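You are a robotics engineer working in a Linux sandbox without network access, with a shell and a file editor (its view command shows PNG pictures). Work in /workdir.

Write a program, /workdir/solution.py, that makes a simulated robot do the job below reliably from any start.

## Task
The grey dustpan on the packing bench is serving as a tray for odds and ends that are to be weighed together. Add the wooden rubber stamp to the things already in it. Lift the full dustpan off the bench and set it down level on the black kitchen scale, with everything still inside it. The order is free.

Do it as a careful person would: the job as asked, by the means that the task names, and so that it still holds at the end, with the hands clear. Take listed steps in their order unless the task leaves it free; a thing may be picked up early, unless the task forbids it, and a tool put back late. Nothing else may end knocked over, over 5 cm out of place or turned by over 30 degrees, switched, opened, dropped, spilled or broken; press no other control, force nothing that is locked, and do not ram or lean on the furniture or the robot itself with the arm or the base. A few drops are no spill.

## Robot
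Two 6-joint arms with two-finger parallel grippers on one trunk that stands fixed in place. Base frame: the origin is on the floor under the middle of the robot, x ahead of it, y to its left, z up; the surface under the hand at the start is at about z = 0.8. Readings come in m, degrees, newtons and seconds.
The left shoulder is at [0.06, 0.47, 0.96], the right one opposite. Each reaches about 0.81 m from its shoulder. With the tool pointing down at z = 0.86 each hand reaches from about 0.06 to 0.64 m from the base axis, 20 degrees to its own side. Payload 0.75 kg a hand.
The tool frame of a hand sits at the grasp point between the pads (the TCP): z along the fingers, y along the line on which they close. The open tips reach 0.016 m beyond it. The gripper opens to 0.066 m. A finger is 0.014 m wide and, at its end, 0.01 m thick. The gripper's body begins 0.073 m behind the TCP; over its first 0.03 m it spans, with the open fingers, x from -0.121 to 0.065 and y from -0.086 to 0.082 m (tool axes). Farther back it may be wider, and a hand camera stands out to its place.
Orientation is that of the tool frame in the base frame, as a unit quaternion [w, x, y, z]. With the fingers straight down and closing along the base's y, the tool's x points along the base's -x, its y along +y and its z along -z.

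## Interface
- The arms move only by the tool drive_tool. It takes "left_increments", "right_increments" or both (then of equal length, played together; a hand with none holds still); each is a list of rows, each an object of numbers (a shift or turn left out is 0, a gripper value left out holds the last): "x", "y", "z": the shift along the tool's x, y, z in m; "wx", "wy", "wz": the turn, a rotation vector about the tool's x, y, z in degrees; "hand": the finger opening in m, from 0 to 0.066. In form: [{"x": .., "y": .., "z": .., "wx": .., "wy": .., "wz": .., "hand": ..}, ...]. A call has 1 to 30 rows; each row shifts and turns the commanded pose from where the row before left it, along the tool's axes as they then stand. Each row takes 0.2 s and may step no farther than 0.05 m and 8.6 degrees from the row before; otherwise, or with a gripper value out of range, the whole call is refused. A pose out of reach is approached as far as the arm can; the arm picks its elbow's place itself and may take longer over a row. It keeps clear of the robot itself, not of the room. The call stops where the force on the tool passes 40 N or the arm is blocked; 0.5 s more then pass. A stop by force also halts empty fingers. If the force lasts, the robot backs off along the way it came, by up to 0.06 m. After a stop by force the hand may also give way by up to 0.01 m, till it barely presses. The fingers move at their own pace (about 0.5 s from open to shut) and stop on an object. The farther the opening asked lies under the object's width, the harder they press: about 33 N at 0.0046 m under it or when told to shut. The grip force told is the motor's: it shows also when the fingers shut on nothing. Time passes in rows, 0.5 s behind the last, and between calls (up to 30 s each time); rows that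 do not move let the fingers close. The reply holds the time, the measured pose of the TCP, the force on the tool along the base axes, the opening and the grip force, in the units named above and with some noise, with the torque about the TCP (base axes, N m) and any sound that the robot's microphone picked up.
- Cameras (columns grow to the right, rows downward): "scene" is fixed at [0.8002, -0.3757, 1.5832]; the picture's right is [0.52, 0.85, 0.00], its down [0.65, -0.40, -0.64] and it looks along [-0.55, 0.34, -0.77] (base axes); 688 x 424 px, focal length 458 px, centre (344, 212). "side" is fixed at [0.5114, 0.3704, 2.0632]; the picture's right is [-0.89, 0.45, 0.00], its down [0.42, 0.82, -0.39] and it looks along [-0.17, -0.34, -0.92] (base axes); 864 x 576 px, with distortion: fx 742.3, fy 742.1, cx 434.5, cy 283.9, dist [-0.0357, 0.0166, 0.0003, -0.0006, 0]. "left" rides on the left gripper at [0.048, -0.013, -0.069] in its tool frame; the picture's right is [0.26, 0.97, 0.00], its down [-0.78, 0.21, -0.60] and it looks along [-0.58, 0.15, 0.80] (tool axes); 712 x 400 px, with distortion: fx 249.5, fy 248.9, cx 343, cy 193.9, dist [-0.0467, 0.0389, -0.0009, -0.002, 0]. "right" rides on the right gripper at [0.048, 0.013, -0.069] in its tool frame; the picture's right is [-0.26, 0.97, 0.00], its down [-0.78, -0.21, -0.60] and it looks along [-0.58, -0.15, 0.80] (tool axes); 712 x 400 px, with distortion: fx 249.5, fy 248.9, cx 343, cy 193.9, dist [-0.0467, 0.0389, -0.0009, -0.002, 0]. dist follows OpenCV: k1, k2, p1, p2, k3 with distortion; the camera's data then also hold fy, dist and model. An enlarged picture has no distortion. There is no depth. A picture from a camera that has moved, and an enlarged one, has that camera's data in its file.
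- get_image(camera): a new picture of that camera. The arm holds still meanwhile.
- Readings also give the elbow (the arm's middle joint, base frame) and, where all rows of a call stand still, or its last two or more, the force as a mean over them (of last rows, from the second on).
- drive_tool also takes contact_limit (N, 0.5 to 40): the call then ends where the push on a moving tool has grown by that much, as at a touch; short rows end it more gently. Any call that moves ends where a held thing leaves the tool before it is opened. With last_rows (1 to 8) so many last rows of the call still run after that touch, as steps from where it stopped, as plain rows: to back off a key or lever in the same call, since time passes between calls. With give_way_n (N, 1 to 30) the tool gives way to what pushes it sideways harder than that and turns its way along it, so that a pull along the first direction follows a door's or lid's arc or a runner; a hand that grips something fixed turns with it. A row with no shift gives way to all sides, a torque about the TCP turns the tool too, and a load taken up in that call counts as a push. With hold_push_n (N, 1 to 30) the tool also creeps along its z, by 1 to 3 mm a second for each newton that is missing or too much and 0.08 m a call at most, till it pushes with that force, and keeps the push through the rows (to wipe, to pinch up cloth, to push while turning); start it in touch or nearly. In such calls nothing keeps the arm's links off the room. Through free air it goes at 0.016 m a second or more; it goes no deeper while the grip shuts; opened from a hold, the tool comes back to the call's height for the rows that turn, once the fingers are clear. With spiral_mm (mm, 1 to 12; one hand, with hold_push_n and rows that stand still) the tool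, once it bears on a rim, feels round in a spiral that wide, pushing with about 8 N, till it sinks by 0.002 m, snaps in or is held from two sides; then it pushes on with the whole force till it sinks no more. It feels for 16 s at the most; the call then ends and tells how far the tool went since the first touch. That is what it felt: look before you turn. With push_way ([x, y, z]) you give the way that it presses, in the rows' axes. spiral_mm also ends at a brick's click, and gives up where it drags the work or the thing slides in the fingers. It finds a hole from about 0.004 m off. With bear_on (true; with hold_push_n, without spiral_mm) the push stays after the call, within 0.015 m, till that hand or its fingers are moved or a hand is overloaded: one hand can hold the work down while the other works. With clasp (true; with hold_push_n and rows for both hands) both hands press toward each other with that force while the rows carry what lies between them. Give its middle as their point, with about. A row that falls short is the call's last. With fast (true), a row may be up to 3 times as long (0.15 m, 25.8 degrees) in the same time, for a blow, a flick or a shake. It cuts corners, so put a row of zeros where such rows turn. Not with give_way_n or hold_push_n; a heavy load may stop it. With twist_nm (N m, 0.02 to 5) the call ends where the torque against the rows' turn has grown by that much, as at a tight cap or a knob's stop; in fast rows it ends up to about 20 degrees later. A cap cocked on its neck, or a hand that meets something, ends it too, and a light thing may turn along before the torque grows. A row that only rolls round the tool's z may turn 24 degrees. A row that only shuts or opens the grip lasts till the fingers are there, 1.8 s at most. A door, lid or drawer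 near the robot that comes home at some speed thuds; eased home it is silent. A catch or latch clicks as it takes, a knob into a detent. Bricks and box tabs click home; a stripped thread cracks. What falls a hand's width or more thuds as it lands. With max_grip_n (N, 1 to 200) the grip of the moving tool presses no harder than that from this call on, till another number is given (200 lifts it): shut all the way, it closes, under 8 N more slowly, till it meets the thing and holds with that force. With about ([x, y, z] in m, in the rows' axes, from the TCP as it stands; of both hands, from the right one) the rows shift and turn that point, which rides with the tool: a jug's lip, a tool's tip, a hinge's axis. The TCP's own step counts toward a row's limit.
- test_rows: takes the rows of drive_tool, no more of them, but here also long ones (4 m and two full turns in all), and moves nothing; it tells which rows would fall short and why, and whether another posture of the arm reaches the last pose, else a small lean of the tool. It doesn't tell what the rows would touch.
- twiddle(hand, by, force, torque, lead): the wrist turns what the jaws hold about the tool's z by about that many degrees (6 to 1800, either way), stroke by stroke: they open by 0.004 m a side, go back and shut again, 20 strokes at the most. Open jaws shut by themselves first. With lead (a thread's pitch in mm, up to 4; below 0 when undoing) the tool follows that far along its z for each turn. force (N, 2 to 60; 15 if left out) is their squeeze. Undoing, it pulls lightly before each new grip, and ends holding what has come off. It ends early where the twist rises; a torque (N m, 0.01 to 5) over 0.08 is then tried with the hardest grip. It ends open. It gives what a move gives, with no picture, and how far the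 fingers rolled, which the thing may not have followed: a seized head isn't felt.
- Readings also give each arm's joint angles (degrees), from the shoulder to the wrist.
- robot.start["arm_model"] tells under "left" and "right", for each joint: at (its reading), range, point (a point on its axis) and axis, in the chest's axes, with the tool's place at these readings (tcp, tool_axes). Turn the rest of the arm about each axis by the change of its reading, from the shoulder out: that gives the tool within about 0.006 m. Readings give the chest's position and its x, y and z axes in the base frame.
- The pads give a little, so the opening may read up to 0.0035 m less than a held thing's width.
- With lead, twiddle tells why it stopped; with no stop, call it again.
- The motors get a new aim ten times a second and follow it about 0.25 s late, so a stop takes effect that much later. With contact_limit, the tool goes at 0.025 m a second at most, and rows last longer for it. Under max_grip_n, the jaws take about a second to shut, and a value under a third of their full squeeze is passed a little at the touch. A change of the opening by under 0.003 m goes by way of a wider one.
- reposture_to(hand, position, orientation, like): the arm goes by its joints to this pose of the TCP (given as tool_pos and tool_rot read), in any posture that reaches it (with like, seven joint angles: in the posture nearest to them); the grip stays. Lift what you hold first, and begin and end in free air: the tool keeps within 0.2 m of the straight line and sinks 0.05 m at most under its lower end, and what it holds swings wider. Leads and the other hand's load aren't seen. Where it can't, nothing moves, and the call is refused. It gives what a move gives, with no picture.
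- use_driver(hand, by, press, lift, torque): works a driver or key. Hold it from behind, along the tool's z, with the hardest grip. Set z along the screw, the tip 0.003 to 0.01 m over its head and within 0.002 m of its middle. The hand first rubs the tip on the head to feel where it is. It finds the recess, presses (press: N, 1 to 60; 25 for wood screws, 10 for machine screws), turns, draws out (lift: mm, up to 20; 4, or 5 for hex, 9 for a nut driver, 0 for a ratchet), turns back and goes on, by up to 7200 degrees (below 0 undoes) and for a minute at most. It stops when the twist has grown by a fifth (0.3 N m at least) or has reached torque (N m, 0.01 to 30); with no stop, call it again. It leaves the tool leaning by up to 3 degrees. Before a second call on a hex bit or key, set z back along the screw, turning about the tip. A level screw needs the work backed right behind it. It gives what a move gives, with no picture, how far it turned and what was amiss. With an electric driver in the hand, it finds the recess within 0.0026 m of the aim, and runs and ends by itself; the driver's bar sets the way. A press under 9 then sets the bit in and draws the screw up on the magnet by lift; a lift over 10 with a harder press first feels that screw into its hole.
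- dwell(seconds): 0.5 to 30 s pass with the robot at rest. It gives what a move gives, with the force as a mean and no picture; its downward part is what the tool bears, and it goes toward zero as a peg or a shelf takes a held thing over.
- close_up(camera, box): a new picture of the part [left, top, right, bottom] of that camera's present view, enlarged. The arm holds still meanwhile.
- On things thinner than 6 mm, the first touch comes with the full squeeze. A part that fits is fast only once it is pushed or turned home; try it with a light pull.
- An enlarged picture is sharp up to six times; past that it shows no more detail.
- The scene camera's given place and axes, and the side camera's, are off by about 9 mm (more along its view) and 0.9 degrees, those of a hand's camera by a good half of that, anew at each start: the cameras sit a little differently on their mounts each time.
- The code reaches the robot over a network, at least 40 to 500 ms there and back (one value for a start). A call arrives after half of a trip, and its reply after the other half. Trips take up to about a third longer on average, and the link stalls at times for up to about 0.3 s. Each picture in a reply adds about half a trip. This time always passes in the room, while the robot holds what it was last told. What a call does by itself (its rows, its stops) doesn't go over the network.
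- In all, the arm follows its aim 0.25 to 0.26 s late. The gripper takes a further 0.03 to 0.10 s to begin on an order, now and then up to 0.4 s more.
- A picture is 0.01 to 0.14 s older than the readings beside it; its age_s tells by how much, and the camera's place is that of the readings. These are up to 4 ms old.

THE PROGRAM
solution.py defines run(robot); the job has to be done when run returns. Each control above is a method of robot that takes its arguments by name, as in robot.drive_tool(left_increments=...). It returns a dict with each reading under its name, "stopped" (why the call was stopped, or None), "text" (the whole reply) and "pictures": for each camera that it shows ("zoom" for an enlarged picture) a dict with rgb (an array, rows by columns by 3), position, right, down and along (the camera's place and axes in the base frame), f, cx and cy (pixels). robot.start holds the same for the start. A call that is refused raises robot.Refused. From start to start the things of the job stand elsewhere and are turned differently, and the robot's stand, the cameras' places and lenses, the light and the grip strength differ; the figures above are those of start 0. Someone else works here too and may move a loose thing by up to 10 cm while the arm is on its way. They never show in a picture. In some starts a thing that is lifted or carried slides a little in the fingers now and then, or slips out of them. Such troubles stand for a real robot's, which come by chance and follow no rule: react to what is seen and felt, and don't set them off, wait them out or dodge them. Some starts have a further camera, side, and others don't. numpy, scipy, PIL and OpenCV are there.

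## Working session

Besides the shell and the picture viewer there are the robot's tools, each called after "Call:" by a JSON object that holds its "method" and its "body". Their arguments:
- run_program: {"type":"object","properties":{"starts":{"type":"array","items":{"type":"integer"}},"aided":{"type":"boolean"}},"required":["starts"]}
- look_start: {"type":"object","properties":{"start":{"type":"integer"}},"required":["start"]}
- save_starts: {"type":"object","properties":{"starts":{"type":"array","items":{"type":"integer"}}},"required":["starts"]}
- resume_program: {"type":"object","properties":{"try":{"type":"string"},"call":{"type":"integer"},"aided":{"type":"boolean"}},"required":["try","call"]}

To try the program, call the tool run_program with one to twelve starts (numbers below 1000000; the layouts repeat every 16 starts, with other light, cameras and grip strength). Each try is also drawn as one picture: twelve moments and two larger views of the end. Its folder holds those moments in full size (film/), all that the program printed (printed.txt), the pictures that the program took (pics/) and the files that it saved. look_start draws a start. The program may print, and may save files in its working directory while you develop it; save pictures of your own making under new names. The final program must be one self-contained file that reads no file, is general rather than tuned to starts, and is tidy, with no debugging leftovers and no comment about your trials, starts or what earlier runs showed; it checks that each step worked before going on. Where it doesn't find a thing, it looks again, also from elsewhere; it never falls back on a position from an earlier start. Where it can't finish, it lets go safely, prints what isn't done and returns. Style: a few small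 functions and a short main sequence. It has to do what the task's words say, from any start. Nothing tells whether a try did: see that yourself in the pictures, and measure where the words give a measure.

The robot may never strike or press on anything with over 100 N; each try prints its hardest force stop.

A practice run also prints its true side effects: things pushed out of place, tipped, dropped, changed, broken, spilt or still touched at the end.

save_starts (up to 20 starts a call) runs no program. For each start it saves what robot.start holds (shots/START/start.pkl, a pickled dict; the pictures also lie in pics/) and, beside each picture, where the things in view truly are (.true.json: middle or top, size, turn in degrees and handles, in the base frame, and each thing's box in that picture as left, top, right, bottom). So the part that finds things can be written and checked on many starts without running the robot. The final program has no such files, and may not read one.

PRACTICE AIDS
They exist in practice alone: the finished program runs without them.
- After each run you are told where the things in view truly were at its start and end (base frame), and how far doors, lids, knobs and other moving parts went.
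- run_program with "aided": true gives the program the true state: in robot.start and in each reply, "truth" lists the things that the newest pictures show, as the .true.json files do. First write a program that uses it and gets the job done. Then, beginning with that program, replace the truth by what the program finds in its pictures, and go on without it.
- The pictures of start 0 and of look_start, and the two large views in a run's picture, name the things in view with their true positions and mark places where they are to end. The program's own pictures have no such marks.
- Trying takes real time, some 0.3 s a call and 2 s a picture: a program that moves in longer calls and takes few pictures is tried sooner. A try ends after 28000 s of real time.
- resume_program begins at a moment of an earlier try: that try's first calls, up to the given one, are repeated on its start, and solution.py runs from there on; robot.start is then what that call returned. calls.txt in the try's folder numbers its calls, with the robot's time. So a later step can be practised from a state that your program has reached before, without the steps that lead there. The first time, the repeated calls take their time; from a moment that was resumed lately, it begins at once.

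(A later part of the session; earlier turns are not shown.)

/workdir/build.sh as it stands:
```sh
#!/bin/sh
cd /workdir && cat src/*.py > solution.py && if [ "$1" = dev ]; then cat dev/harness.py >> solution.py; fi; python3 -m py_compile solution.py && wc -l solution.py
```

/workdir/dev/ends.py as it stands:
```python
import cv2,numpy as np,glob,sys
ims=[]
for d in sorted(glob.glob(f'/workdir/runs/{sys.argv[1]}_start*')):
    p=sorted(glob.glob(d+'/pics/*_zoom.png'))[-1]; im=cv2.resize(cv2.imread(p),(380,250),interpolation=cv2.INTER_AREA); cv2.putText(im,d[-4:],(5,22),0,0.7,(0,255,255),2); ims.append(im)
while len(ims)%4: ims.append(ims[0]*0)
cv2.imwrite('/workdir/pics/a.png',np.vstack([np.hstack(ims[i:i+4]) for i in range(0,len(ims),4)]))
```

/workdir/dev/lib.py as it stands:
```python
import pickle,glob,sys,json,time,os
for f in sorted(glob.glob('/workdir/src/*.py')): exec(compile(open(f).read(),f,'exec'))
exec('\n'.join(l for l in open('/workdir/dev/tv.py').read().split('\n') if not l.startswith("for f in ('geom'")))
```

View /workdir/pics/a.png

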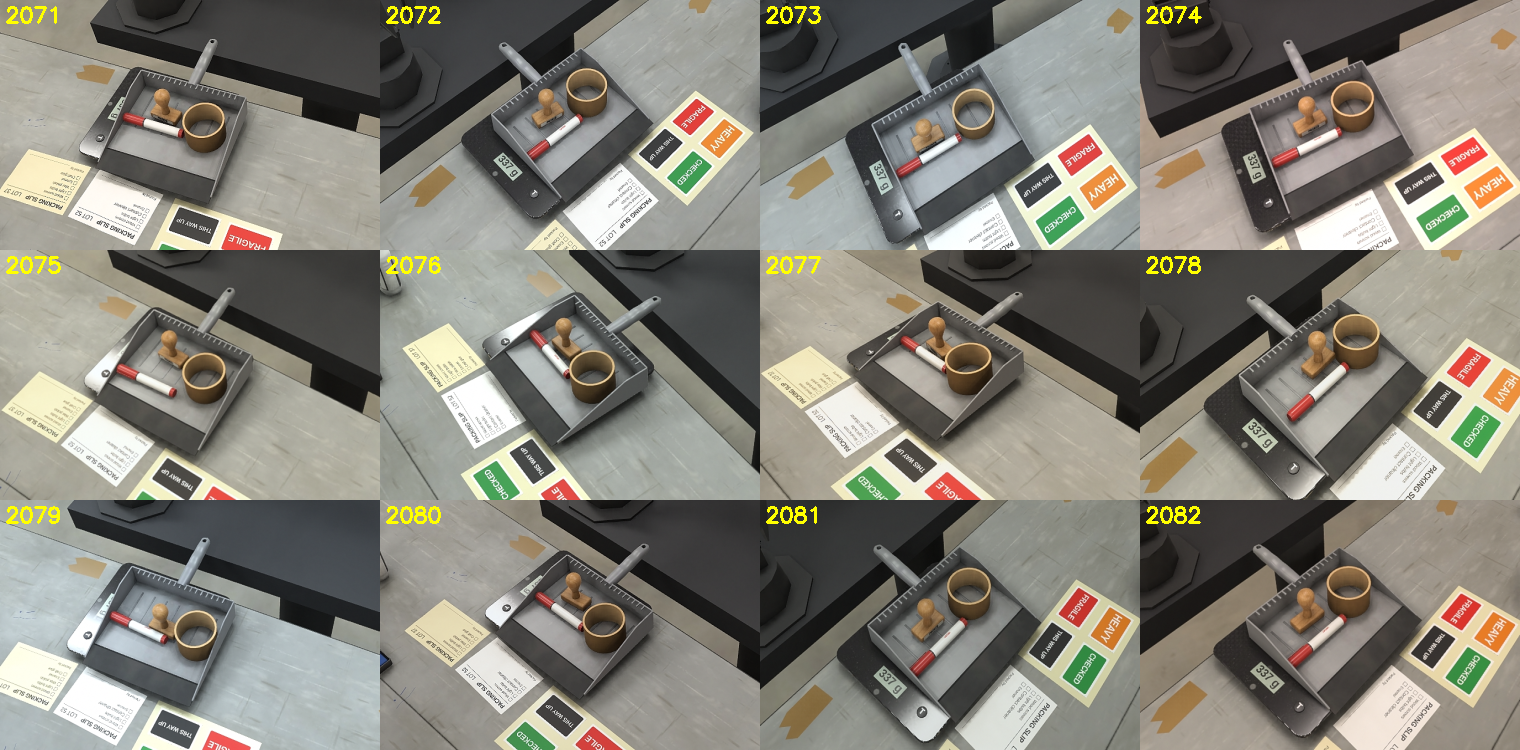

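View /workdir/runs/044_start2061/film.png

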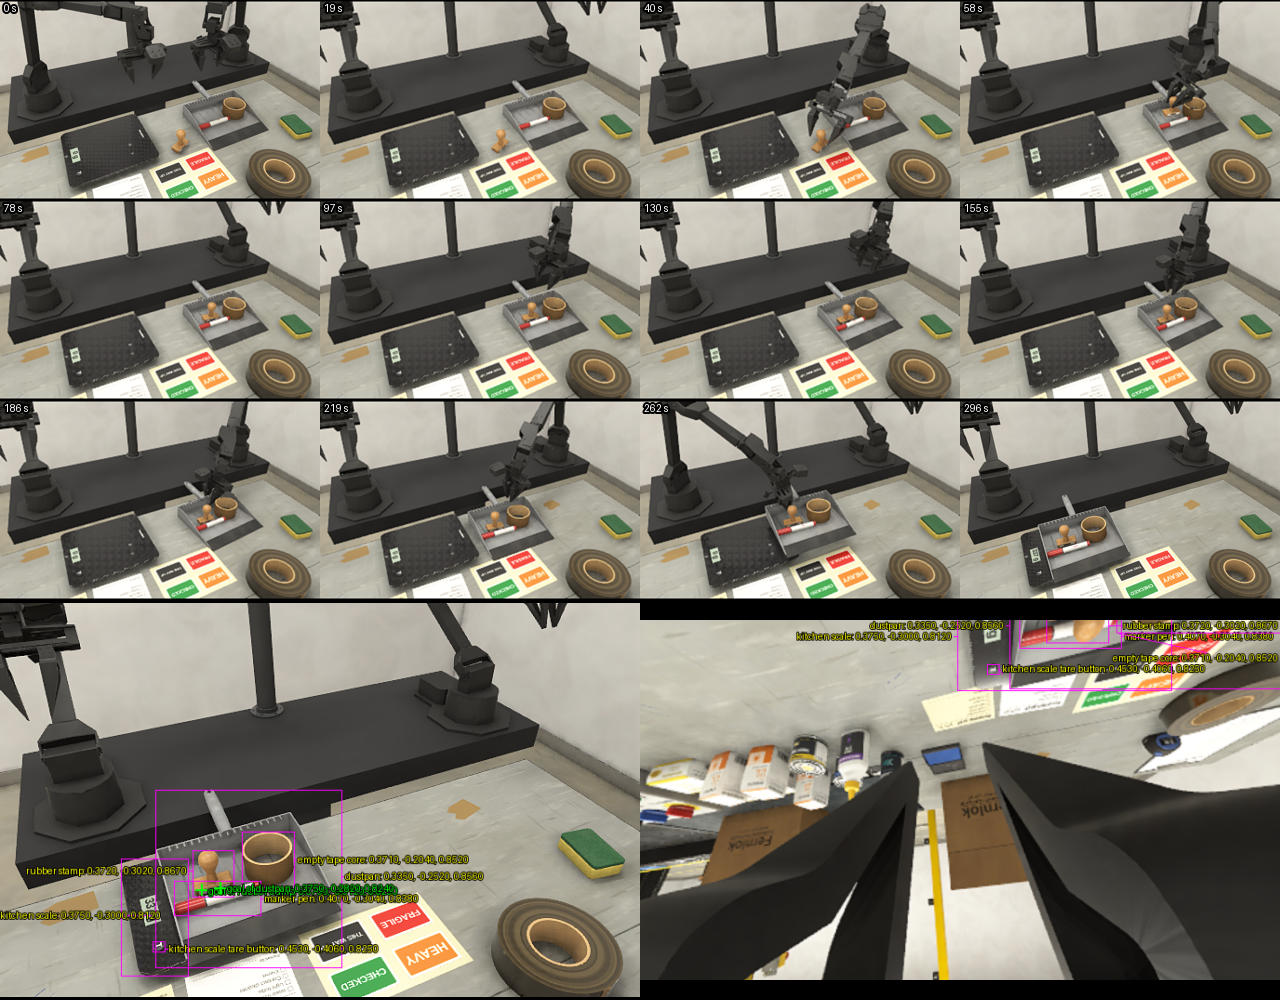

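Call:
{"method": "run_program", "body": {"starts": [2083,2084,2085,2086,2087,2088,2089,2090,2091,2092,2093,2094]}}

```text
start 2083: the program ran to its end; ended at 259 s after 190 calls; force stops 1, the hardest at 40 N; side effects: none; picture: runs/046_start2083/film.png
truly, at the start (base frame, m): rubber stamp middle [0.468, -0.102, 0.839], turned 81.0 degrees; dustpan top [0.45, 0.137, 0.805], turned 0.0 degrees; dustpan middle [0.412, 0.137, 0.832], turned 0.0 degrees; kitchen scale pan top [0.425, -0.282, 0.824], turned 0.0 degrees; marker pen middle [0.475, 0.087, 0.813], turned -90.0 degrees; empty tape core middle [0.45, 0.198, 0.828], turned -90.0 degrees; kitchen scale middle [0.425, -0.3, 0.812], turned 0.0 degrees; fragile label middle [0.598, -0.047, 0.801], turned -90.0 degrees; this way up label middle [0.598, -0.153, 0.801], turned -90.0 degrees; kitchen scale tare button middle [0.503, -0.406, 0.825], slid to -0.0 (shut 0.0, open 0.002); label backing sheet middle [0.635, -0.1, 0.8], turned -90.0 degrees; packing slip middle [0.61, -0.312, 0.8]; heavy label middle [0.671, -0.047, 0.801], turned -90.0 degrees; checked label middle [0.671, -0.153, 0.801], turned -90.0 degrees; sponge middle [0.62, 0.34, 0.816]
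truly, at the end (base frame, m): rubber stamp middle [0.4, -0.265, 0.866], turned 103.0 degrees; dustpan top [0.424, -0.258, 0.829], turned -1.0 degrees; dustpan middle [0.386, -0.257, 0.856], turned -1.0 degrees; kitchen scale pan top [0.425, -0.282, 0.824], turned 0.0 degrees; marker pen middle [0.434, -0.305, 0.836], turned -91.0 degrees; kitchen scale middle [0.425, -0.3, 0.812], turned 0.0 degrees; kitchen scale tare button middle [0.503, -0.406, 0.825], slid to -0.0 (shut 0.0, open 0.002); empty tape core middle [0.42, -0.184, 0.852], turned -89.0 degrees
truly, parts that move: kitchen scale tare button slides from 0 (shut) to 2 (open) mm: -0 at the start, -0 to -0 on the way, -0 at the end; top desk pedestal drawer slides from 0 (shut) to 455 (open) mm: 0 at the start, 0 to 0 on the way, 0 at the end
Looking again, since the right arm was stopped: stopped in row 10 (right hand): the force on the tool passed its limit at 40 N (the readings are from after the stop); the commanded pose is now the measured one.
Looking again, since the dustpan slid in the fingers.
Done: the dustpan is on the scale, with the stamp and its other things in it.

start 2084: the program ran to its end; ended at 193 s after 137 calls; force stops 0; side effects: none; picture: runs/046_start2084/film.png
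truly, at the start (base frame, m): rubber stamp middle [0.442, 0.011, 0.839], turned -22.0 degrees; dustpan top [0.45, 0.187, 0.805], turned 0.0 degrees; dustpan middle [0.412, 0.187, 0.832], turned 0.0 degrees; kitchen scale pan top [0.425, -0.232, 0.824], turned 0.0 degrees; kitchen scale middle [0.425, -0.25, 0.812], turned 0.0 degrees; empty tape core middle [0.45, 0.248, 0.828], turned -90.0 degrees; marker pen middle [0.475, 0.137, 0.813], turned -90.0 degrees; kitchen scale tare button middle [0.503, -0.356, 0.825], slid to -0.0 (shut 0.0, open 0.002); this way up label middle [0.598, -0.103, 0.801], turned -90.0 degrees; fragile label middle [0.598, 0.003, 0.801], turned -90.0 degrees; packing slip middle [0.61, -0.262, 0.8]; label backing sheet middle [0.635, -0.05, 0.8], turned -90.0 degrees; checked label middle [0.671, -0.103, 0.801], turned -90.0 degrees; heavy label middle [0.671, 0.003, 0.801], turned -90.0 degrees
truly, at the end (base frame, m): rubber stamp middle [0.403, -0.234, 0.867], turned -99.0 degrees; dustpan top [0.424, -0.206, 0.829], turned 0.0 degrees; dustpan middle [0.386, -0.206, 0.856], turned 0.0 degrees; kitchen scale pan top [0.425, -0.232, 0.824], turned 0.0 degrees; marker pen middle [0.449, -0.257, 0.837], turned -90.0 degrees; kitchen scale tare button middle [0.503, -0.356, 0.825], slid to -0.0 (shut 0.0, open 0.002); kitchen scale middle [0.425, -0.25, 0.812], turned 0.0 degrees
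truly, parts that move: kitchen scale tare button slides from 0 (shut) to 2 (open) mm: -0 at the start, -0 to -0 on the way, -0 at the end; top desk pedestal drawer slides from 0 (shut) to 455 (open) mm: 0 at the start, 0 to 0 on the way, 0 at the end
Done: the dustpan is on the scale, with the stamp and its other things in it.

start 2085: the program ran to its end; ended at 187 s after 131 calls; force stops 0; side effects: none; picture: runs/046_start2085/film.png
truly, at the start (base frame, m): rubber stamp middle [0.454, 0.021, 0.839], turned -12.0 degrees; dustpan top [0.45, 0.187, 0.805], turned 0.0 degrees; dustpan middle [0.412, 0.187, 0.832], turned 0.0 degrees; kitchen scale pan top [0.425, -0.232, 0.824], turned 0.0 degrees; empty tape core middle [0.45, 0.247, 0.828], turned -90.0 degrees; kitchen scale middle [0.425, -0.25, 0.812], turned 0.0 degrees; marker pen middle [0.475, 0.137, 0.813], turned -90.0 degrees; this way up label middle [0.598, -0.103, 0.801], turned -90.0 degrees; fragile label middle [0.598, 0.003, 0.801], turned -90.0 degrees; kitchen scale tare button middle [0.503, -0.356, 0.825], slid to -0.0 (shut 0.0, open 0.002); label backing sheet middle [0.635, -0.05, 0.8], turned -90.0 degrees
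truly, at the end (base frame, m): rubber stamp middle [0.403, -0.249, 0.866], turned -91.0 degrees; dustpan top [0.428, -0.211, 0.829], turned 1.0 degrees; dustpan middle [0.39, -0.212, 0.856], turned 1.0 degrees; kitchen scale pan top [0.425, -0.232, 0.824], turned 0.0 degrees; marker pen middle [0.455, -0.261, 0.837], turned -89.0 degrees; kitchen scale tare button middle [0.503, -0.356, 0.825], slid to -0.0 (shut 0.0, open 0.002); kitchen scale middle [0.425, -0.25, 0.812], turned 0.0 degrees
truly, parts that move: kitchen scale tare button slides from 0 (shut) to 2 (open) mm: -0 at the start, -0 to -0 on the way, -0 at the end; top desk pedestal drawer slides from 0 (shut) to 455 (open) mm: 0 at the start, 0 to 0 on the way, 0 at the end
Done: the dustpan is on the scale, with the stamp and its other things in it.

start 2086: the program ran to its end; ended at 171 s after 128 calls; force stops 0; side effects: none; picture: runs/046_start2086/film.png
truly, at the start (base frame, m): rubber stamp middle [0.396, -0.109, 0.839], turned -75.0 degrees; dustpan top [0.4, 0.137, 0.805], turned 0.0 degrees; dustpan middle [0.362, 0.137, 0.832], turned 0.0 degrees; kitchen scale pan top [0.375, -0.282, 0.824], turned 0.0 degrees; empty tape core middle [0.4, 0.198, 0.828], turned -90.0 degrees; marker pen middle [0.425, 0.087, 0.813], turned -90.0 degrees; kitchen scale middle [0.375, -0.3, 0.812], turned 0.0 degrees; kitchen scale tare button middle [0.453, -0.406, 0.825], slid to -0.0 (shut 0.0, open 0.002); this way up label middle [0.548, -0.153, 0.801], turned -90.0 degrees; packing slip middle [0.56, -0.312, 0.8]; fragile label middle [0.548, -0.047, 0.801], turned -90.0 degrees; label backing sheet middle [0.585, -0.1, 0.8], turned -90.0 degrees
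truly, at the end (base frame, m): rubber stamp middle [0.356, -0.305, 0.867], turned -93.0 degrees; dustpan top [0.371, -0.266, 0.829], turned 0.0 degrees; dustpan middle [0.334, -0.265, 0.856], turned 0.0 degrees; kitchen scale pan top [0.375, -0.282, 0.824], turned 0.0 degrees; marker pen middle [0.395, -0.316, 0.837], turned -91.0 degrees; kitchen scale tare button middle [0.453, -0.406, 0.825], slid to -0.0 (shut 0.0, open 0.002); kitchen scale middle [0.375, -0.3, 0.812], turned 0.0 degrees; empty tape core middle [0.372, -0.206, 0.852], turned -90.0 degrees
truly, parts that move: kitchen scale tare button slides from 0 (shut) to 2 (open) mm: -0 at the start, -0 to -0 on the way, -0 at the end; top desk pedestal drawer slides from 0 (shut) to 455 (open) mm: 0 at the start, 0 to 0 on the way, 0 at the end
Done: the dustpan is on the scale, with the stamp and its other things in it.

start 2087: the program ran to its end; ended at 149 s after 99 calls; force stops 0; side effects: none; picture: runs/046_start2087/film.png
truly, at the start (base frame, m): rubber stamp middle [0.437, -0.103, 0.839], turned 53.0 degrees; dustpan top [0.4, 0.137, 0.805], turned 0.0 degrees; dustpan middle [0.362, 0.137, 0.832], turned 0.0 degrees; kitchen scale pan top [0.375, -0.282, 0.824], turned 0.0 degrees; kitchen scale middle [0.375, -0.3, 0.812], turned 0.0 degrees; this way up label middle [0.548, -0.153, 0.801], turned -90.0 degrees; kitchen scale tare button middle [0.453, -0.406, 0.825], slid to -0.0 (shut 0.0, open 0.002); empty tape core middle [0.4, 0.197, 0.828], turned -90.0 degrees; packing slip middle [0.56, -0.312, 0.8]; marker pen middle [0.425, 0.087, 0.813], turned -90.0 degrees; fragile label middle [0.548, -0.047, 0.801], turned -90.0 degrees; label backing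 sheet middle [0.585, -0.1, 0.8], turned -90.0 degrees; checked label middle [0.621, -0.153, 0.801], turned -90.0 degrees; heavy label middle [0.621, -0.047, 0.801], turned -90.0 degrees; packing slip middle [0.56, -0.475, 0.8]
truly, at the end (base frame, m): rubber stamp middle [0.35, -0.305, 0.867], turned 84.0 degrees; dustpan top [0.367, -0.268, 0.829], turned 0.0 degrees; dustpan middle [0.329, -0.268, 0.856], turned 0.0 degrees; kitchen scale pan top [0.375, -0.282, 0.824], turned 0.0 degrees; marker pen middle [0.393, -0.318, 0.837], turned -89.0 degrees; kitchen scale tare button middle [0.453, -0.406, 0.825], slid to -0.0 (shut 0.0, open 0.002); kitchen scale middle [0.375, -0.3, 0.812], turned 0.0 degrees; empty tape core middle [0.366, -0.208, 0.852], turned -89.0 degrees
truly, parts that move: kitchen scale tare button slides from 0 (shut) to 2 (open) mm: -0 at the start, -0 to -0 on the way, -0 at the end; top desk pedestal drawer slides from 0 (shut) to 455 (open) mm: 0 at the start, 0 to 0 on the way, 0 at the end
Done: the dustpan is on the scale, with the stamp and its other things in it.

start 2088: the program ran to its end; ended at 172 s after 124 calls; force stops 0; side effects: none; picture: runs/046_start2088/film.png
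truly, at the start (base frame, m): rubber stamp middle [0.476, -0.095, 0.839], turned -12.0 degrees; dustpan top [0.4, 0.137, 0.805], turned 0.0 degrees; dustpan middle [0.362, 0.137, 0.832], turned 0.0 degrees; kitchen scale pan top [0.375, -0.282, 0.824], turned 0.0 degrees; kitchen scale middle [0.375, -0.3, 0.812], turned 0.0 degrees; marker pen middle [0.425, 0.087, 0.813], turned -90.0 degrees; empty tape core middle [0.4, 0.197, 0.828], turned -90.0 degrees; kitchen scale tare button middle [0.453, -0.406, 0.825], slid to -0.0 (shut 0.0, open 0.002); this way up label middle [0.548, -0.153, 0.801], turned -90.0 degrees; packing slip middle [0.56, -0.312, 0.8]; label backing sheet middle [0.585, -0.1, 0.8], turned -90.0 degrees; fragile label middle [0.548, -0.047, 0.801], turned -90.0 degrees; checked label middle [0.621, -0.153, 0.801], turned -90.0 degrees; packing slip middle [0.56, -0.475, 0.8]; heavy label middle [0.621, -0.047, 0.801], turned -90.0 degrees
truly, at the end (base frame, m): rubber stamp middle [0.356, -0.31, 0.867], turned 91.0 degrees; dustpan top [0.376, -0.255, 0.829], turned -1.0 degrees; dustpan middle [0.338, -0.254, 0.856], turned -1.0 degrees; kitchen scale pan top [0.375, -0.282, 0.824], turned 0.0 degrees; marker pen middle [0.401, -0.306, 0.837], turned -91.0 degrees; kitchen scale tare button middle [0.453, -0.406, 0.825], slid to -0.0 (shut 0.0, open 0.002); kitchen scale middle [0.375, -0.3, 0.812], turned 0.0 degrees; empty tape core middle [0.378, -0.196, 0.852], turned -92.0 degrees
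truly, parts that move: kitchen scale tare button slides from 0 (shut) to 2 (open) mm: -0 at the start, -0 to -0 on the way, -0 at the end; top desk pedestal drawer slides from 0 (shut) to 455 (open) mm: 0 at the start, 0 to 0 on the way, 0 at the end
Looking again, since the dustpan slid in the fingers.
Done: the dustpan is on the scale, with the stamp and its other things in it.

start 2089: the program ran to its end; ended at 196 s after 131 calls; force stops 0; side effects: none; picture: runs/046_start2089/film.png
truly, at the start (base frame, m): rubber stamp middle [0.459, -0.071, 0.839], turned -13.0 degrees; dustpan top [0.45, 0.137, 0.805], turned 0.0 degrees; dustpan middle [0.412, 0.137, 0.832], turned 0.0 degrees; kitchen scale pan top [0.425, -0.282, 0.824], turned 0.0 degrees; marker pen middle [0.475, 0.087, 0.813], turned -90.0 degrees; empty tape core middle [0.45, 0.197, 0.828], turned -90.0 degrees; fragile label middle [0.598, -0.047, 0.801], turned -90.0 degrees; kitchen scale middle [0.425, -0.3, 0.812], turned 0.0 degrees; label backing sheet middle [0.635, -0.1, 0.8], turned -90.0 degrees; this way up label middle [0.598, -0.153, 0.801], turned -90.0 degrees; heavy label middle [0.671, -0.047, 0.801], turned -90.0 degrees; sponge middle [0.62, 0.34, 0.816]
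truly, at the end (base frame, m): rubber stamp middle [0.413, -0.297, 0.867], turned -88.0 degrees; dustpan top [0.422, -0.262, 0.829], turned 1.0 degrees; dustpan middle [0.385, -0.262, 0.856], turned 1.0 degrees; kitchen scale pan top [0.425, -0.282, 0.824], turned 0.0 degrees; marker pen middle [0.441, -0.313, 0.836], turned -89.0 degrees; kitchen scale middle [0.425, -0.3, 0.812], turned 0.0 degrees; kitchen scale tare button middle [0.503, -0.406, 0.825], slid to -0.0 (shut 0.0, open 0.002); empty tape core middle [0.423, -0.204, 0.852], turned -90.0 degrees
truly, parts that move: kitchen scale tare button slides from 0 (shut) to 2 (open) mm: -0 at the start, -0 to -0 on the way, -0 at the end; top desk pedestal drawer slides from 0 (shut) to 455 (open) mm: 0 at the start, 0 to 0 on the way, 0 at the end
Done: the dustpan is on the scale, with the stamp and its other things in it.

start 2090: the program ran to its end; ended at 159 s after 100 calls; force stops 0; side effects: none; picture: runs/046_start2090/film.png
truly, at the start (base frame, m): rubber stamp middle [0.472, -0.15, 0.839], turned 140.0 degrees; dustpan top [0.4, 0.087, 0.805], turned 0.0 degrees; dustpan middle [0.362, 0.087, 0.832], turned 0.0 degrees; kitchen scale pan top [0.375, -0.332, 0.824], turned 0.0 degrees; empty tape core middle [0.4, 0.147, 0.828], turned -90.0 degrees; marker pen middle [0.425, 0.037, 0.813], turned -90.0 degrees; kitchen scale middle [0.375, -0.35, 0.812], turned 0.0 degrees; kitchen scale tare button middle [0.453, -0.456, 0.825], slid to -0.0 (shut 0.0, open 0.002); packing slip middle [0.56, -0.362, 0.8]; this way up label middle [0.548, -0.203, 0.801], turned -90.0 degrees; fragile label middle [0.548, -0.097, 0.801], turned -90.0 degrees; label backing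 sheet middle [0.585, -0.15, 0.8], turned -90.0 degrees; checked label middle [0.621, -0.203, 0.801], turned -90.0 degrees; packing slip middle [0.56, -0.525, 0.8]; sponge middle [0.57, 0.29, 0.816]; heavy label middle [0.621, -0.097, 0.801], turned -90.0 degrees
truly, at the end (base frame, m): rubber stamp middle [0.361, -0.332, 0.866], turned 94.0 degrees; dustpan top [0.386, -0.308, 0.829], turned -2.0 degrees; dustpan middle [0.348, -0.307, 0.856], turned -2.0 degrees; kitchen scale pan top [0.375, -0.332, 0.824], turned 0.0 degrees; marker pen middle [0.408, -0.359, 0.837], turned -92.0 degrees; kitchen scale middle [0.375, -0.35, 0.812], turned 0.0 degrees; kitchen scale tare button middle [0.453, -0.456, 0.825], slid to -0.0 (shut 0.0, open 0.002); empty tape core middle [0.387, -0.248, 0.852], turned -92.0 degrees
truly, parts that move: kitchen scale tare button slides from 0 (shut) to 2 (open) mm: -0 at the start, -0 to -0 on the way, -0 at the end
Done: the dustpan is on the scale, with the stamp and its other things in it.

start 2091: the program ran to its end; ended at 208 s after 130 calls; force stops 0; side effects: none; picture: runs/046_start2091/film.png
truly, at the start (base frame, m): rubber stamp middle [0.368, -0.072, 0.839], turned 10.0 degrees; dustpan top [0.4, 0.187, 0.805], turned 0.0 degrees; dustpan middle [0.362, 0.187, 0.832], turned 0.0 degrees; kitchen scale pan top [0.375, -0.232, 0.824], turned 0.0 degrees; kitchen scale middle [0.375, -0.25, 0.812], turned 0.0 degrees; marker pen middle [0.425, 0.137, 0.813], turned -90.0 degrees; this way up label middle [0.548, -0.103, 0.801], turned -90.0 degrees; empty tape core middle [0.4, 0.248, 0.828], turned -90.0 degrees; fragile label middle [0.548, 0.003, 0.801], turned -90.0 degrees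; kitchen scale tare button middle [0.453, -0.356, 0.825], slid to -0.0 (shut 0.0, open 0.002); label backing sheet middle [0.585, -0.05, 0.8], turned -90.0 degrees; packing slip middle [0.56, -0.262, 0.8]; checked label middle [0.621, -0.103, 0.801], turned -90.0 degrees; heavy label middle [0.621, 0.003, 0.801], turned -90.0 degrees; packing slip middle [0.56, -0.425, 0.8]
truly, at the end (base frame, m): rubber stamp middle [0.35, -0.248, 0.867], turned 86.0 degrees; dustpan top [0.372, -0.213, 0.829], turned 1.0 degrees; dustpan middle [0.334, -0.214, 0.856], turned 1.0 degrees; kitchen scale pan top [0.375, -0.232, 0.824], turned 0.0 degrees; kitchen scale tare button middle [0.453, -0.356, 0.825], slid to -0.0 (shut 0.0, open 0.002); marker pen middle [0.397, -0.263, 0.837], turned -88.0 degrees; kitchen scale middle [0.375, -0.25, 0.812], turned 0.0 degrees
truly, parts that move: kitchen scale tare button slides from 0 (shut) to 2 (open) mm: -0 at the start, -0 to -0 on the way, -0 at the end
Done: the dustpan is on the scale, with the stamp and its other things in it.

start 2092: the program ran to its end; ended at 235 s after 156 calls; force stops 0; side effects: none; picture: runs/046_start2092/film.png
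truly, at the start (base frame, m): rubber stamp middle [0.481, -0.05, 0.839], turned -86.0 degrees; dustpan top [0.4, 0.137, 0.805], turned 0.0 degrees; dustpan middle [0.362, 0.137, 0.832], turned 0.0 degrees; kitchen scale pan top [0.375, -0.282, 0.824], turned 0.0 degrees; empty tape core middle [0.4, 0.197, 0.828], turned -90.0 degrees; marker pen middle [0.425, 0.087, 0.813], turned -90.0 degrees; kitchen scale middle [0.375, -0.3, 0.812], turned 0.0 degrees; fragile label middle [0.548, -0.047, 0.801], turned -90.0 degrees; label backing sheet middle [0.585, -0.1, 0.8], turned -90.0 degrees; heavy label middle [0.621, -0.047, 0.801], turned -90.0 degrees; kitchen scale tare button middle [0.453, -0.406, 0.825], slid to -0.0 (shut 0.0, open 0.002); this way up label middle [0.548, -0.153, 0.801], turned -90.0 degrees; sponge middle [0.57, 0.34, 0.816]; spare tape roll middle [0.705, 0.11, 0.824], turned -90.0 degrees; packing slip middle [0.56, -0.312, 0.8]; checked label middle [0.621, -0.153, 0.801], turned -90.0 degrees
truly, at the end (base frame, m): rubber stamp middle [0.364, -0.289, 0.867], turned -86.0 degrees; dustpan top [0.378, -0.259, 0.829], turned -2.0 degrees; dustpan middle [0.34, -0.258, 0.856], turned -2.0 degrees; kitchen scale pan top [0.375, -0.282, 0.824], turned 0.0 degrees; marker pen middle [0.401, -0.309, 0.837], turned -91.0 degrees; kitchen scale tare button middle [0.453, -0.406, 0.825], slid to -0.0 (shut 0.0, open 0.002); kitchen scale middle [0.375, -0.3, 0.812], turned 0.0 degrees; empty tape core middle [0.38, -0.199, 0.852], turned -93.0 degrees
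truly, parts that move: kitchen scale tare button slides from 0 (shut) to 2 (open) mm: -0 at the start, -0 to -0 on the way, -0 at the end
Looking again, since the dustpan slid in the fingers.
Done: the dustpan is on the scale, with the stamp and its other things in it.

start 2093: the program ran to its end; ended at 195 s after 129 calls; force stops 0; side effects: none; picture: runs/046_start2093/film.png
truly, at the start (base frame, m): rubber stamp middle [0.468, -0.076, 0.839], turned 114.0 degrees; dustpan top [0.4, 0.137, 0.805], turned 0.0 degrees; dustpan middle [0.362, 0.137, 0.832], turned 0.0 degrees; kitchen scale pan top [0.375, -0.282, 0.824], turned 0.0 degrees; kitchen scale middle [0.375, -0.3, 0.812], turned 0.0 degrees; this way up label middle [0.548, -0.153, 0.801], turned -90.0 degrees; kitchen scale tare button middle [0.453, -0.406, 0.825], slid to -0.0 (shut 0.0, open 0.002); empty tape core middle [0.4, 0.197, 0.828], turned -90.0 degrees; packing slip middle [0.56, -0.312, 0.8]; marker pen middle [0.425, 0.087, 0.813], turned -90.0 degrees; fragile label middle [0.548, -0.047, 0.801], turned -90.0 degrees; label backing sheet middle [0.585, -0.1, 0.8], turned -90.0 degrees; checked label middle [0.621, -0.153, 0.801], turned -90.0 degrees; heavy label middle [0.621, -0.047, 0.801], turned -90.0 degrees; packing slip middle [0.56, -0.475, 0.8]
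truly, at the end (base frame, m): rubber stamp middle [0.358, -0.292, 0.867], turned 85.0 degrees; dustpan top [0.38, -0.257, 0.829], turned 0.0 degrees; dustpan middle [0.342, -0.257, 0.856], turned 0.0 degrees; kitchen scale pan top [0.375, -0.282, 0.824], turned 0.0 degrees; marker pen middle [0.403, -0.308, 0.837], turned -92.0 degrees; kitchen scale tare button middle [0.453, -0.406, 0.825], slid to -0.0 (shut 0.0, open 0.002); kitchen scale middle [0.375, -0.3, 0.812], turned 0.0 degrees; empty tape core middle [0.378, -0.197, 0.852], turned -90.0 degrees
truly, parts that move: kitchen scale tare button slides from 0 (shut) to 2 (open) mm: -0 at the start, -0 to -0 on the way, -0 at the end; top desk pedestal drawer slides from 0 (shut) to 455 (open) mm: 0 at the start, 0 to 0 on the way, 0 at the end
Done: the dustpan is on the scale, with the stamp and its other things in it.

start 2094: the program ran to its end; ended at 190 s after 133 calls; force stops 0; side effects: none; picture: runs/046_start2094/film.png
truly, at the start (base frame, m): rubber stamp middle [0.427, -0.045, 0.839], turned -162.0 degrees; dustpan top [0.4, 0.137, 0.805], turned 0.0 degrees; dustpan middle [0.362, 0.137, 0.832], turned 0.0 degrees; kitchen scale pan top [0.375, -0.282, 0.824], turned 0.0 degrees; empty tape core middle [0.4, 0.198, 0.828], turned -90.0 degrees; kitchen scale middle [0.375, -0.3, 0.812], turned 0.0 degrees; marker pen middle [0.425, 0.087, 0.813], turned -90.0 degrees; kitchen scale tare button middle [0.453, -0.406, 0.825], slid to -0.0 (shut 0.0, open 0.002); this way up label middle [0.548, -0.153, 0.801], turned -90.0 degrees; packing slip middle [0.56, -0.312, 0.8]; label backing sheet middle [0.585, -0.1, 0.8], turned -90.0 degrees; checked label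 middle [0.621, -0.153, 0.801], turned -90.0 degrees; fragile label middle [0.548, -0.047, 0.801], turned -90.0 degrees; packing slip middle [0.56, -0.475, 0.8]; heavy label middle [0.621, -0.047, 0.801], turned -90.0 degrees; sponge middle [0.57, 0.34, 0.816]
truly, at the end (base frame, m): rubber stamp middle [0.346, -0.298, 0.866], turned -86.0 degrees; dustpan top [0.374, -0.259, 0.829], turned 1.0 degrees; dustpan middle [0.336, -0.26, 0.856], turned 1.0 degrees; kitchen scale pan top [0.375, -0.282, 0.824], turned 0.0 degrees; marker pen middle [0.394, -0.307, 0.836], turned -87.0 degrees; kitchen scale tare button middle [0.453, -0.406, 0.825], slid to -0.0 (shut 0.0, open 0.002); kitchen scale middle [0.375, -0.3, 0.812], turned 0.0 degrees; empty tape core middle [0.371, -0.199, 0.852], turned -89.0 degrees
truly, parts that move: kitchen scale tare button slides from 0 (shut) to 2 (open) mm: -0 at the start, -0 to -0 on the way, -0 at the end
Done: the dustpan is on the scale, with the stamp and its other things in it.
```

```bash
cd /workdir; python3 dev/ends.py 046; paste -sd' ' runs/046_start2083/calls.txt | sed -e 's/ s drive_tool/D|/g' -e 's/ s close_up/C|/g' -e 's/ s get_image/G|/g' | cut -c1-3000; ls runs/046_start2083/pics/*.png | xargs -n1 basename | paste -sd' '
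```

```text
1 3.0D| 2 6.5D| 3 6.7C| 4 8.3C| 5 8.8C| 6 11.0C| 7 11.6C| 8 12.1C| 9 12.2C| 10 16.1C| 11 16.6C| 12 17.9D| 13 18.0G| 14 22.6D| 15 23.8D| 16 23.9G| 17 24.9C| 18 27.0D| 19 27.8D| 20 27.9G| 21 29.8D| 22 29.9G| 23 31.5D| 24 32.9D| 25 34.5D| 26 34.6C| 27 36.7D| 28 37.9D| 29 41.5D| 30 42.5D| 31 43.3D| 32 43.4C| 33 44.2C| 34 45.5D| 35 46.3D| 36 46.4C| 37 47.1C| 38 49.1D| 39 50.0D| 40 50.9D| 41 51.7D| 42 52.6D| 43 53.4D| 44 54.2D| 45 58.8D| 46 63.4D| 47 64.4D| 48 66.0D| 49 68.0D| 50 72.2D| 51 73.0D| 52 73.1C| 53 73.8C| 54 74.6C| 55 75.1C| 56 76.5D| 57 76.5G| 58 80.8D| 59 80.9G| 60 82.7C| 61 84.6D| 62 84.7G| 63 87.4D| 64 88.2D| 65 88.3G| 66 90.7D| 67 92.9D| 68 93.9D| 69 94.0C| 70 96.1D| 71 97.3D| 72 97.4C| 73 98.1C| 74 100.2D| 75 101.2D| 76 101.3C| 77 102.0C| 78 104.1D| 79 104.2C| 80 104.9C| 81 106.9D| 82 107.0C| 83 107.6C| 84 109.6D| 85 110.4D| 86 115.0D| 87 119.7D| 88 121.5D| 89 123.3D| 90 125.1D| 91 128.9D| 92 129.0C| 93 129.7C| 94 130.4C| 95 130.9C| 96 132.5D| 97 132.6G| 98 136.8D| 99 136.9G| 100 138.8C| 101 140.8D| 102 140.9G| 103 143.9D| 104 144.0G| 105 145.9D| 106 148.8D| 107 151.2D| 108 154.8D| 109 154.9C| 110 155.6C| 111 156.3C| 112 156.8C| 113 158.9D| 114 159.0G| 115 163.2D| 116 163.3G| 117 165.2C| 118 167.2D| 119 168.3D| 120 168.3G| 121 171.2D| 122 171.3G| 123 173.2D| 124 175.8D| 125 176.6D| 126 177.6D| 127 177.7C| 128 179.9D| 129 181.4D| 130 181.5C| 131 182.2C| 132 184.2D| 133 185.0D| 134 185.1C| 135 185.7C| 136 187.7D| 137 187.8C| 138 188.4C| 139 190.6D| 140 190.7C| 141 195.8D| 142 196.9D| 143 198.7D| 144 199.9D| 145 203.7D| 146 203.8C| 147 204.4C| 148 205.1C| 149 205.8C| 150 207.3D| 151 207.4G| 152 211.6D| 153 211.7G| 154 213.5C| 155 215.4D| 156 216.2D| 157 216.3G| 158 218.9D| 159 219.0G| 160 220.8D| 161 223.2D| 162 224.0D| 163 224.8D| 164 225.7D| 165 226.7D|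 166 226.8C| 167 228.7D| 168 229.6D| 169 229.7C| 170 231.7D| 171 231.8C| 172 233.7D| 173 233.8C| 174 235.8D| 175 235.9C| 176 237.5D| 177 237.6C| 178 239.2D| 179 240.0D| 180 244.6D| 181 249.2D| 182 250.2D| 183 252.0D| 184 253.4D| 185 257.0D| 186 257.1C| 187 257.8C| 188 258.0C| 189 258.5C| 190 259.1C|
000_left.png 000_right.png 000_scene.png 000_side.png 004_zoom.png 005_zoom.png 006_zoom.png 007_zoom.png 008_zoom.png 009_zoom.png 011_zoom.png 012_zoom.png 013_zoom.png 016_right.png 020_right.png 021_zoom.png 024_right.png 027_right.png 031_zoom.png 039_zoom.png 040_zoom.png 043_zoom.png 044_zoom.png 063_zoom.png 064_zoom.png 065_zoom.png 066_zoom.png 068_left.png 071_left.png 072_zoom.png 074_left.png 078_left.png 083_zoom.png 086_zoom.png 087_zoom.png 091_zoom.png 092_zoom.png 095_zoom.png 096_zoom.png 098_zoom.png 099_zoom.png 111_zoom.png 112_zoom.png 113_zoom.png 114_zoom.png 116_right.png 119_right.png 120_zoom.png 122_right.png 124_right.png 131_zoom.png 132_zoom.png 133_zoom.png 134_zoom.png 136_right.png 139_right.png 140_zoom.png 143_right.png 145_right.png 151_zoom.png 154_zoom.png 155_zoom.png 159_zoom.png 160_zoom.png 162_zoom.png 163_zoom.png 165_zoom.png 172_zoom.png 173_zoom.png 174_zoom.png 175_zoom.png 178_right.png 180_right.png 181_zoom.png 184_right.png 187_right.png 194_zoom.png 197_zoom.png 200_zoom.png 202_zoom.png 204_zoom.png 206_zoom.png 216_zoom.png 217_zoom.png 219_zoom.png 220_zoom.png 221_zoom.png
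```

View /workdir/pics/a.png

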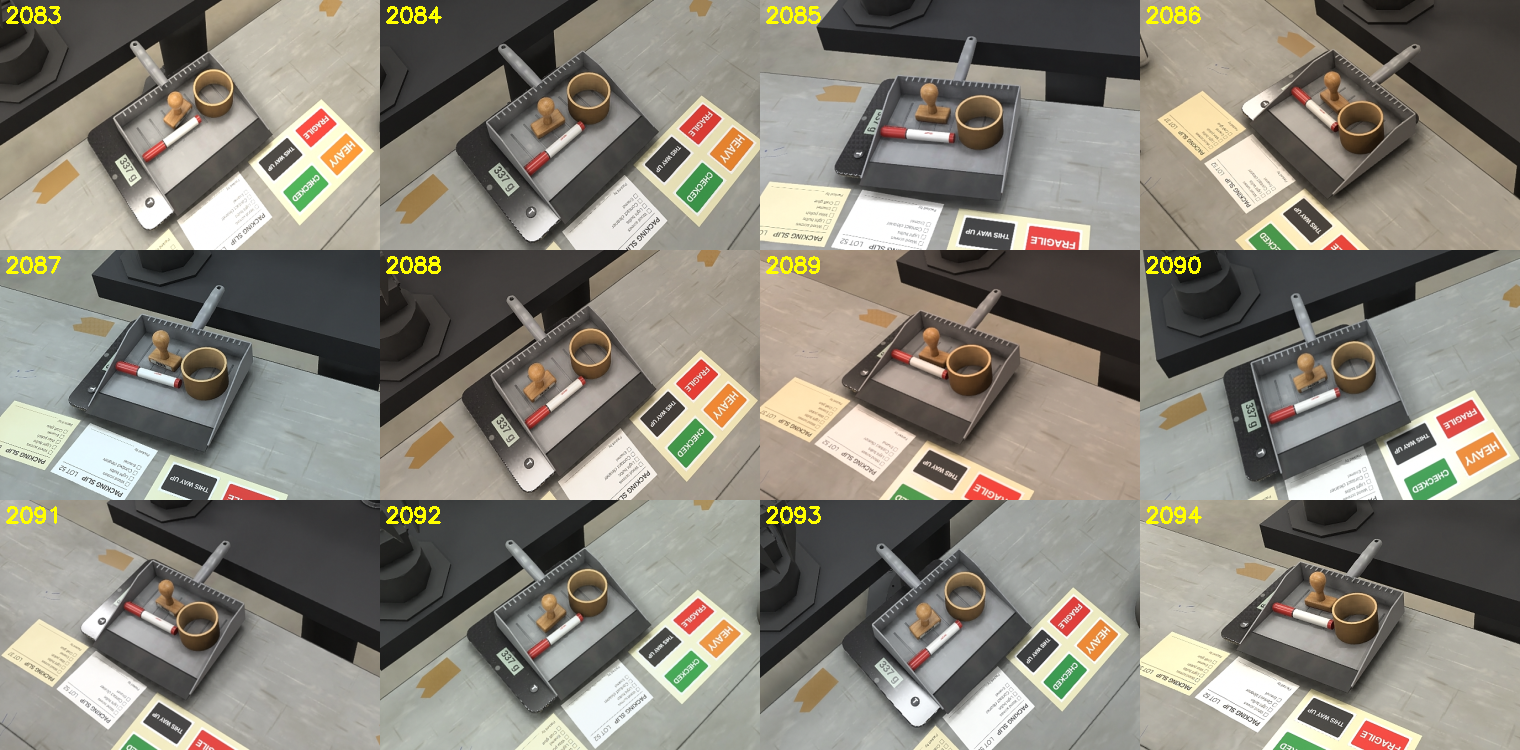

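View /workdir/runs/046_start2083/film.png

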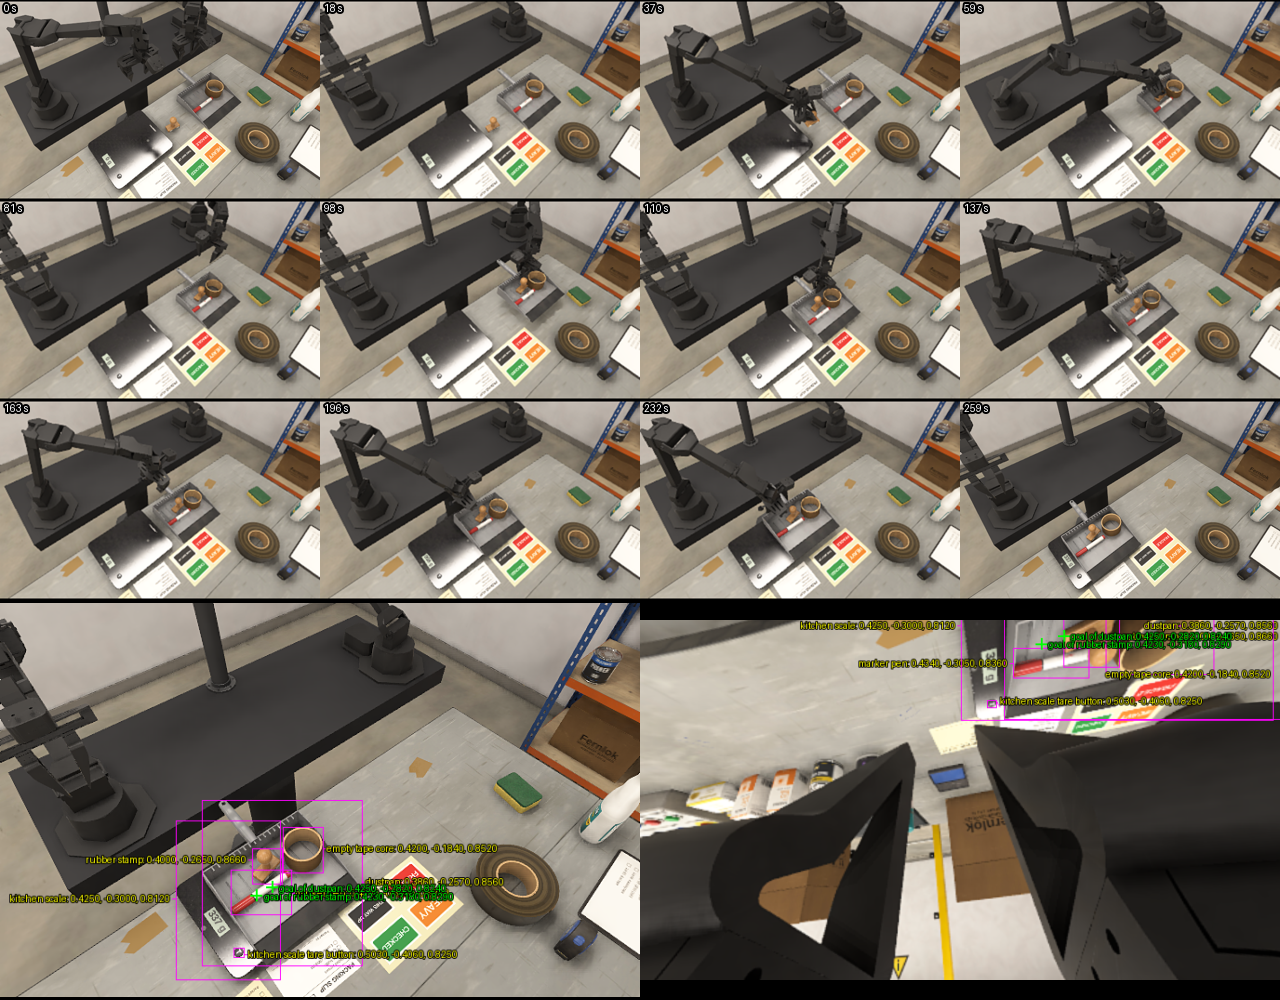

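```bash
cd /workdir; cat dev/fv.py | head -40; cat runs/046_start2083/pics/124_right.json | head -c 900
```

```text
exec(open('/workdir/dev/lib.py').read())
SH=dict(pan=PAN,scale=SCALE,stamp=STAMP,display=CONTROLS)
def fitview(f):
    v=View.__new__(View); v.rgb=cv2.imdecode(f['jpg'],1); v.usable=cv2.imdecode(f['usable'],0); v.pose=f['pose']; v.focal=f['focal']; v.centre=f['centre']; v.channels=colour_channels(v.rgb); return v
if __name__=='__main__':
    F=load(f'/workdir/runs/{sys.argv[1]}/fits.pkl'); calls=[int(c) for c in sys.argv[2:]]
    ims=[]
    for c in calls:
        f=[f for f in F if f['call']==c][-1]; v=fitview(f)
        im=draw(v,[(SH.get(f['shape'],FINGERS),f['fit'])]); im[v.usable==0]=im[v.usable==0]//2+np.array([60,0,0],np.uint8)
        cv2.putText(im,f"{c} {f['shape']} {f['q']:.2f}",(5,25),0,0.8,(0,255,255),2); ims.append(im)
    n=2 if len(ims)<=4 else 3
    mont(ims,'/workdir/pics/a.png',cols=n,w=1424//n,h=800//n)
{"position": [0.3207, -0.1088, 0.9389], "right": [-0.9599, 0.2789, 0.0281], "down": [0.1775, 0.5272, 0.8311], "along": [0.217, 0.8027, -0.5555], "f": 249.5, "cx": 343.0, "cy": 193.9, "fy": 248.9, "dist": [-0.0467, 0.0389, -0.0009, -0.002, 0], "model": "radial", "age_s": 0.039}
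```

```bash
cd /workdir; ./build.sh dev
```

```text
1125 solution.py
```

Call:
{"method": "run_program", "body": {"starts": [2083], "aided": true}}

```text
start 2083: the program ran to its end; ended at 195 s after 144 calls; force stops 0; side effects: none; picture: runs/047_start2083/film.png
truly, at the start (base frame, m): rubber stamp middle [0.468, -0.102, 0.839], turned 81.0 degrees; dustpan top [0.45, 0.137, 0.805], turned 0.0 degrees; dustpan middle [0.412, 0.137, 0.832], turned 0.0 degrees; kitchen scale pan top [0.425, -0.282, 0.824], turned 0.0 degrees; marker pen middle [0.475, 0.087, 0.813], turned -90.0 degrees; empty tape core middle [0.45, 0.198, 0.828], turned -90.0 degrees; kitchen scale middle [0.425, -0.3, 0.812], turned 0.0 degrees; fragile label middle [0.598, -0.047, 0.801], turned -90.0 degrees; this way up label middle [0.598, -0.153, 0.801], turned -90.0 degrees; kitchen scale tare button middle [0.503, -0.406, 0.825], slid to -0.0 (shut 0.0, open 0.002); label backing sheet middle [0.635, -0.1, 0.8], turned -90.0 degrees; packing slip middle [0.61, -0.312, 0.8]; heavy label middle [0.671, -0.047, 0.801], turned -90.0 degrees; checked label middle [0.671, -0.153, 0.801], turned -90.0 degrees; sponge middle [0.62, 0.34, 0.816]
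truly, at the end (base frame, m): rubber stamp middle [0.401, -0.279, 0.866], turned 95.0 degrees; dustpan top [0.426, -0.257, 0.829], turned -1.0 degrees; dustpan middle [0.389, -0.257, 0.856], turned -1.0 degrees; kitchen scale pan top [0.425, -0.282, 0.824], turned 0.0 degrees; marker pen middle [0.452, -0.308, 0.837], turned -90.0 degrees; kitchen scale middle [0.425, -0.3, 0.812], turned 0.0 degrees; kitchen scale tare button middle [0.503, -0.406, 0.825], slid to -0.0 (shut 0.0, open 0.002); empty tape core middle [0.427, -0.198, 0.852], turned -91.0 degrees
truly, parts that move: kitchen scale tare button slides from 0 (shut) to 2 (open) mm: -0 at the start, -0 to -0 on the way, -0 at the end; top desk pedestal drawer slides from 0 (shut) to 455 (open) mm: 0 at the start, 0 to 0 on the way, 0 at the end
Done: the dustpan is on the scale, with the stamp and its other things in it.
```

```bash
cd /workdir; ./build.sh; cmp solution.py solution_clean_v7.py && echo same; ls -d runs/047*; grep -n "force on the tool" runs/047_start2083/log.txt | cut -c1-200
```

```text
1027 solution.py
same
runs/047_start2083
```

Call:
{"method": "save_starts", "body": {"starts": [2083]}}

```text
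shots/2083: start.pkl, pics/000_scene.true.json, pics/000_right.true.json, pics/000_left.true.json, pics/000_side.true.json
```

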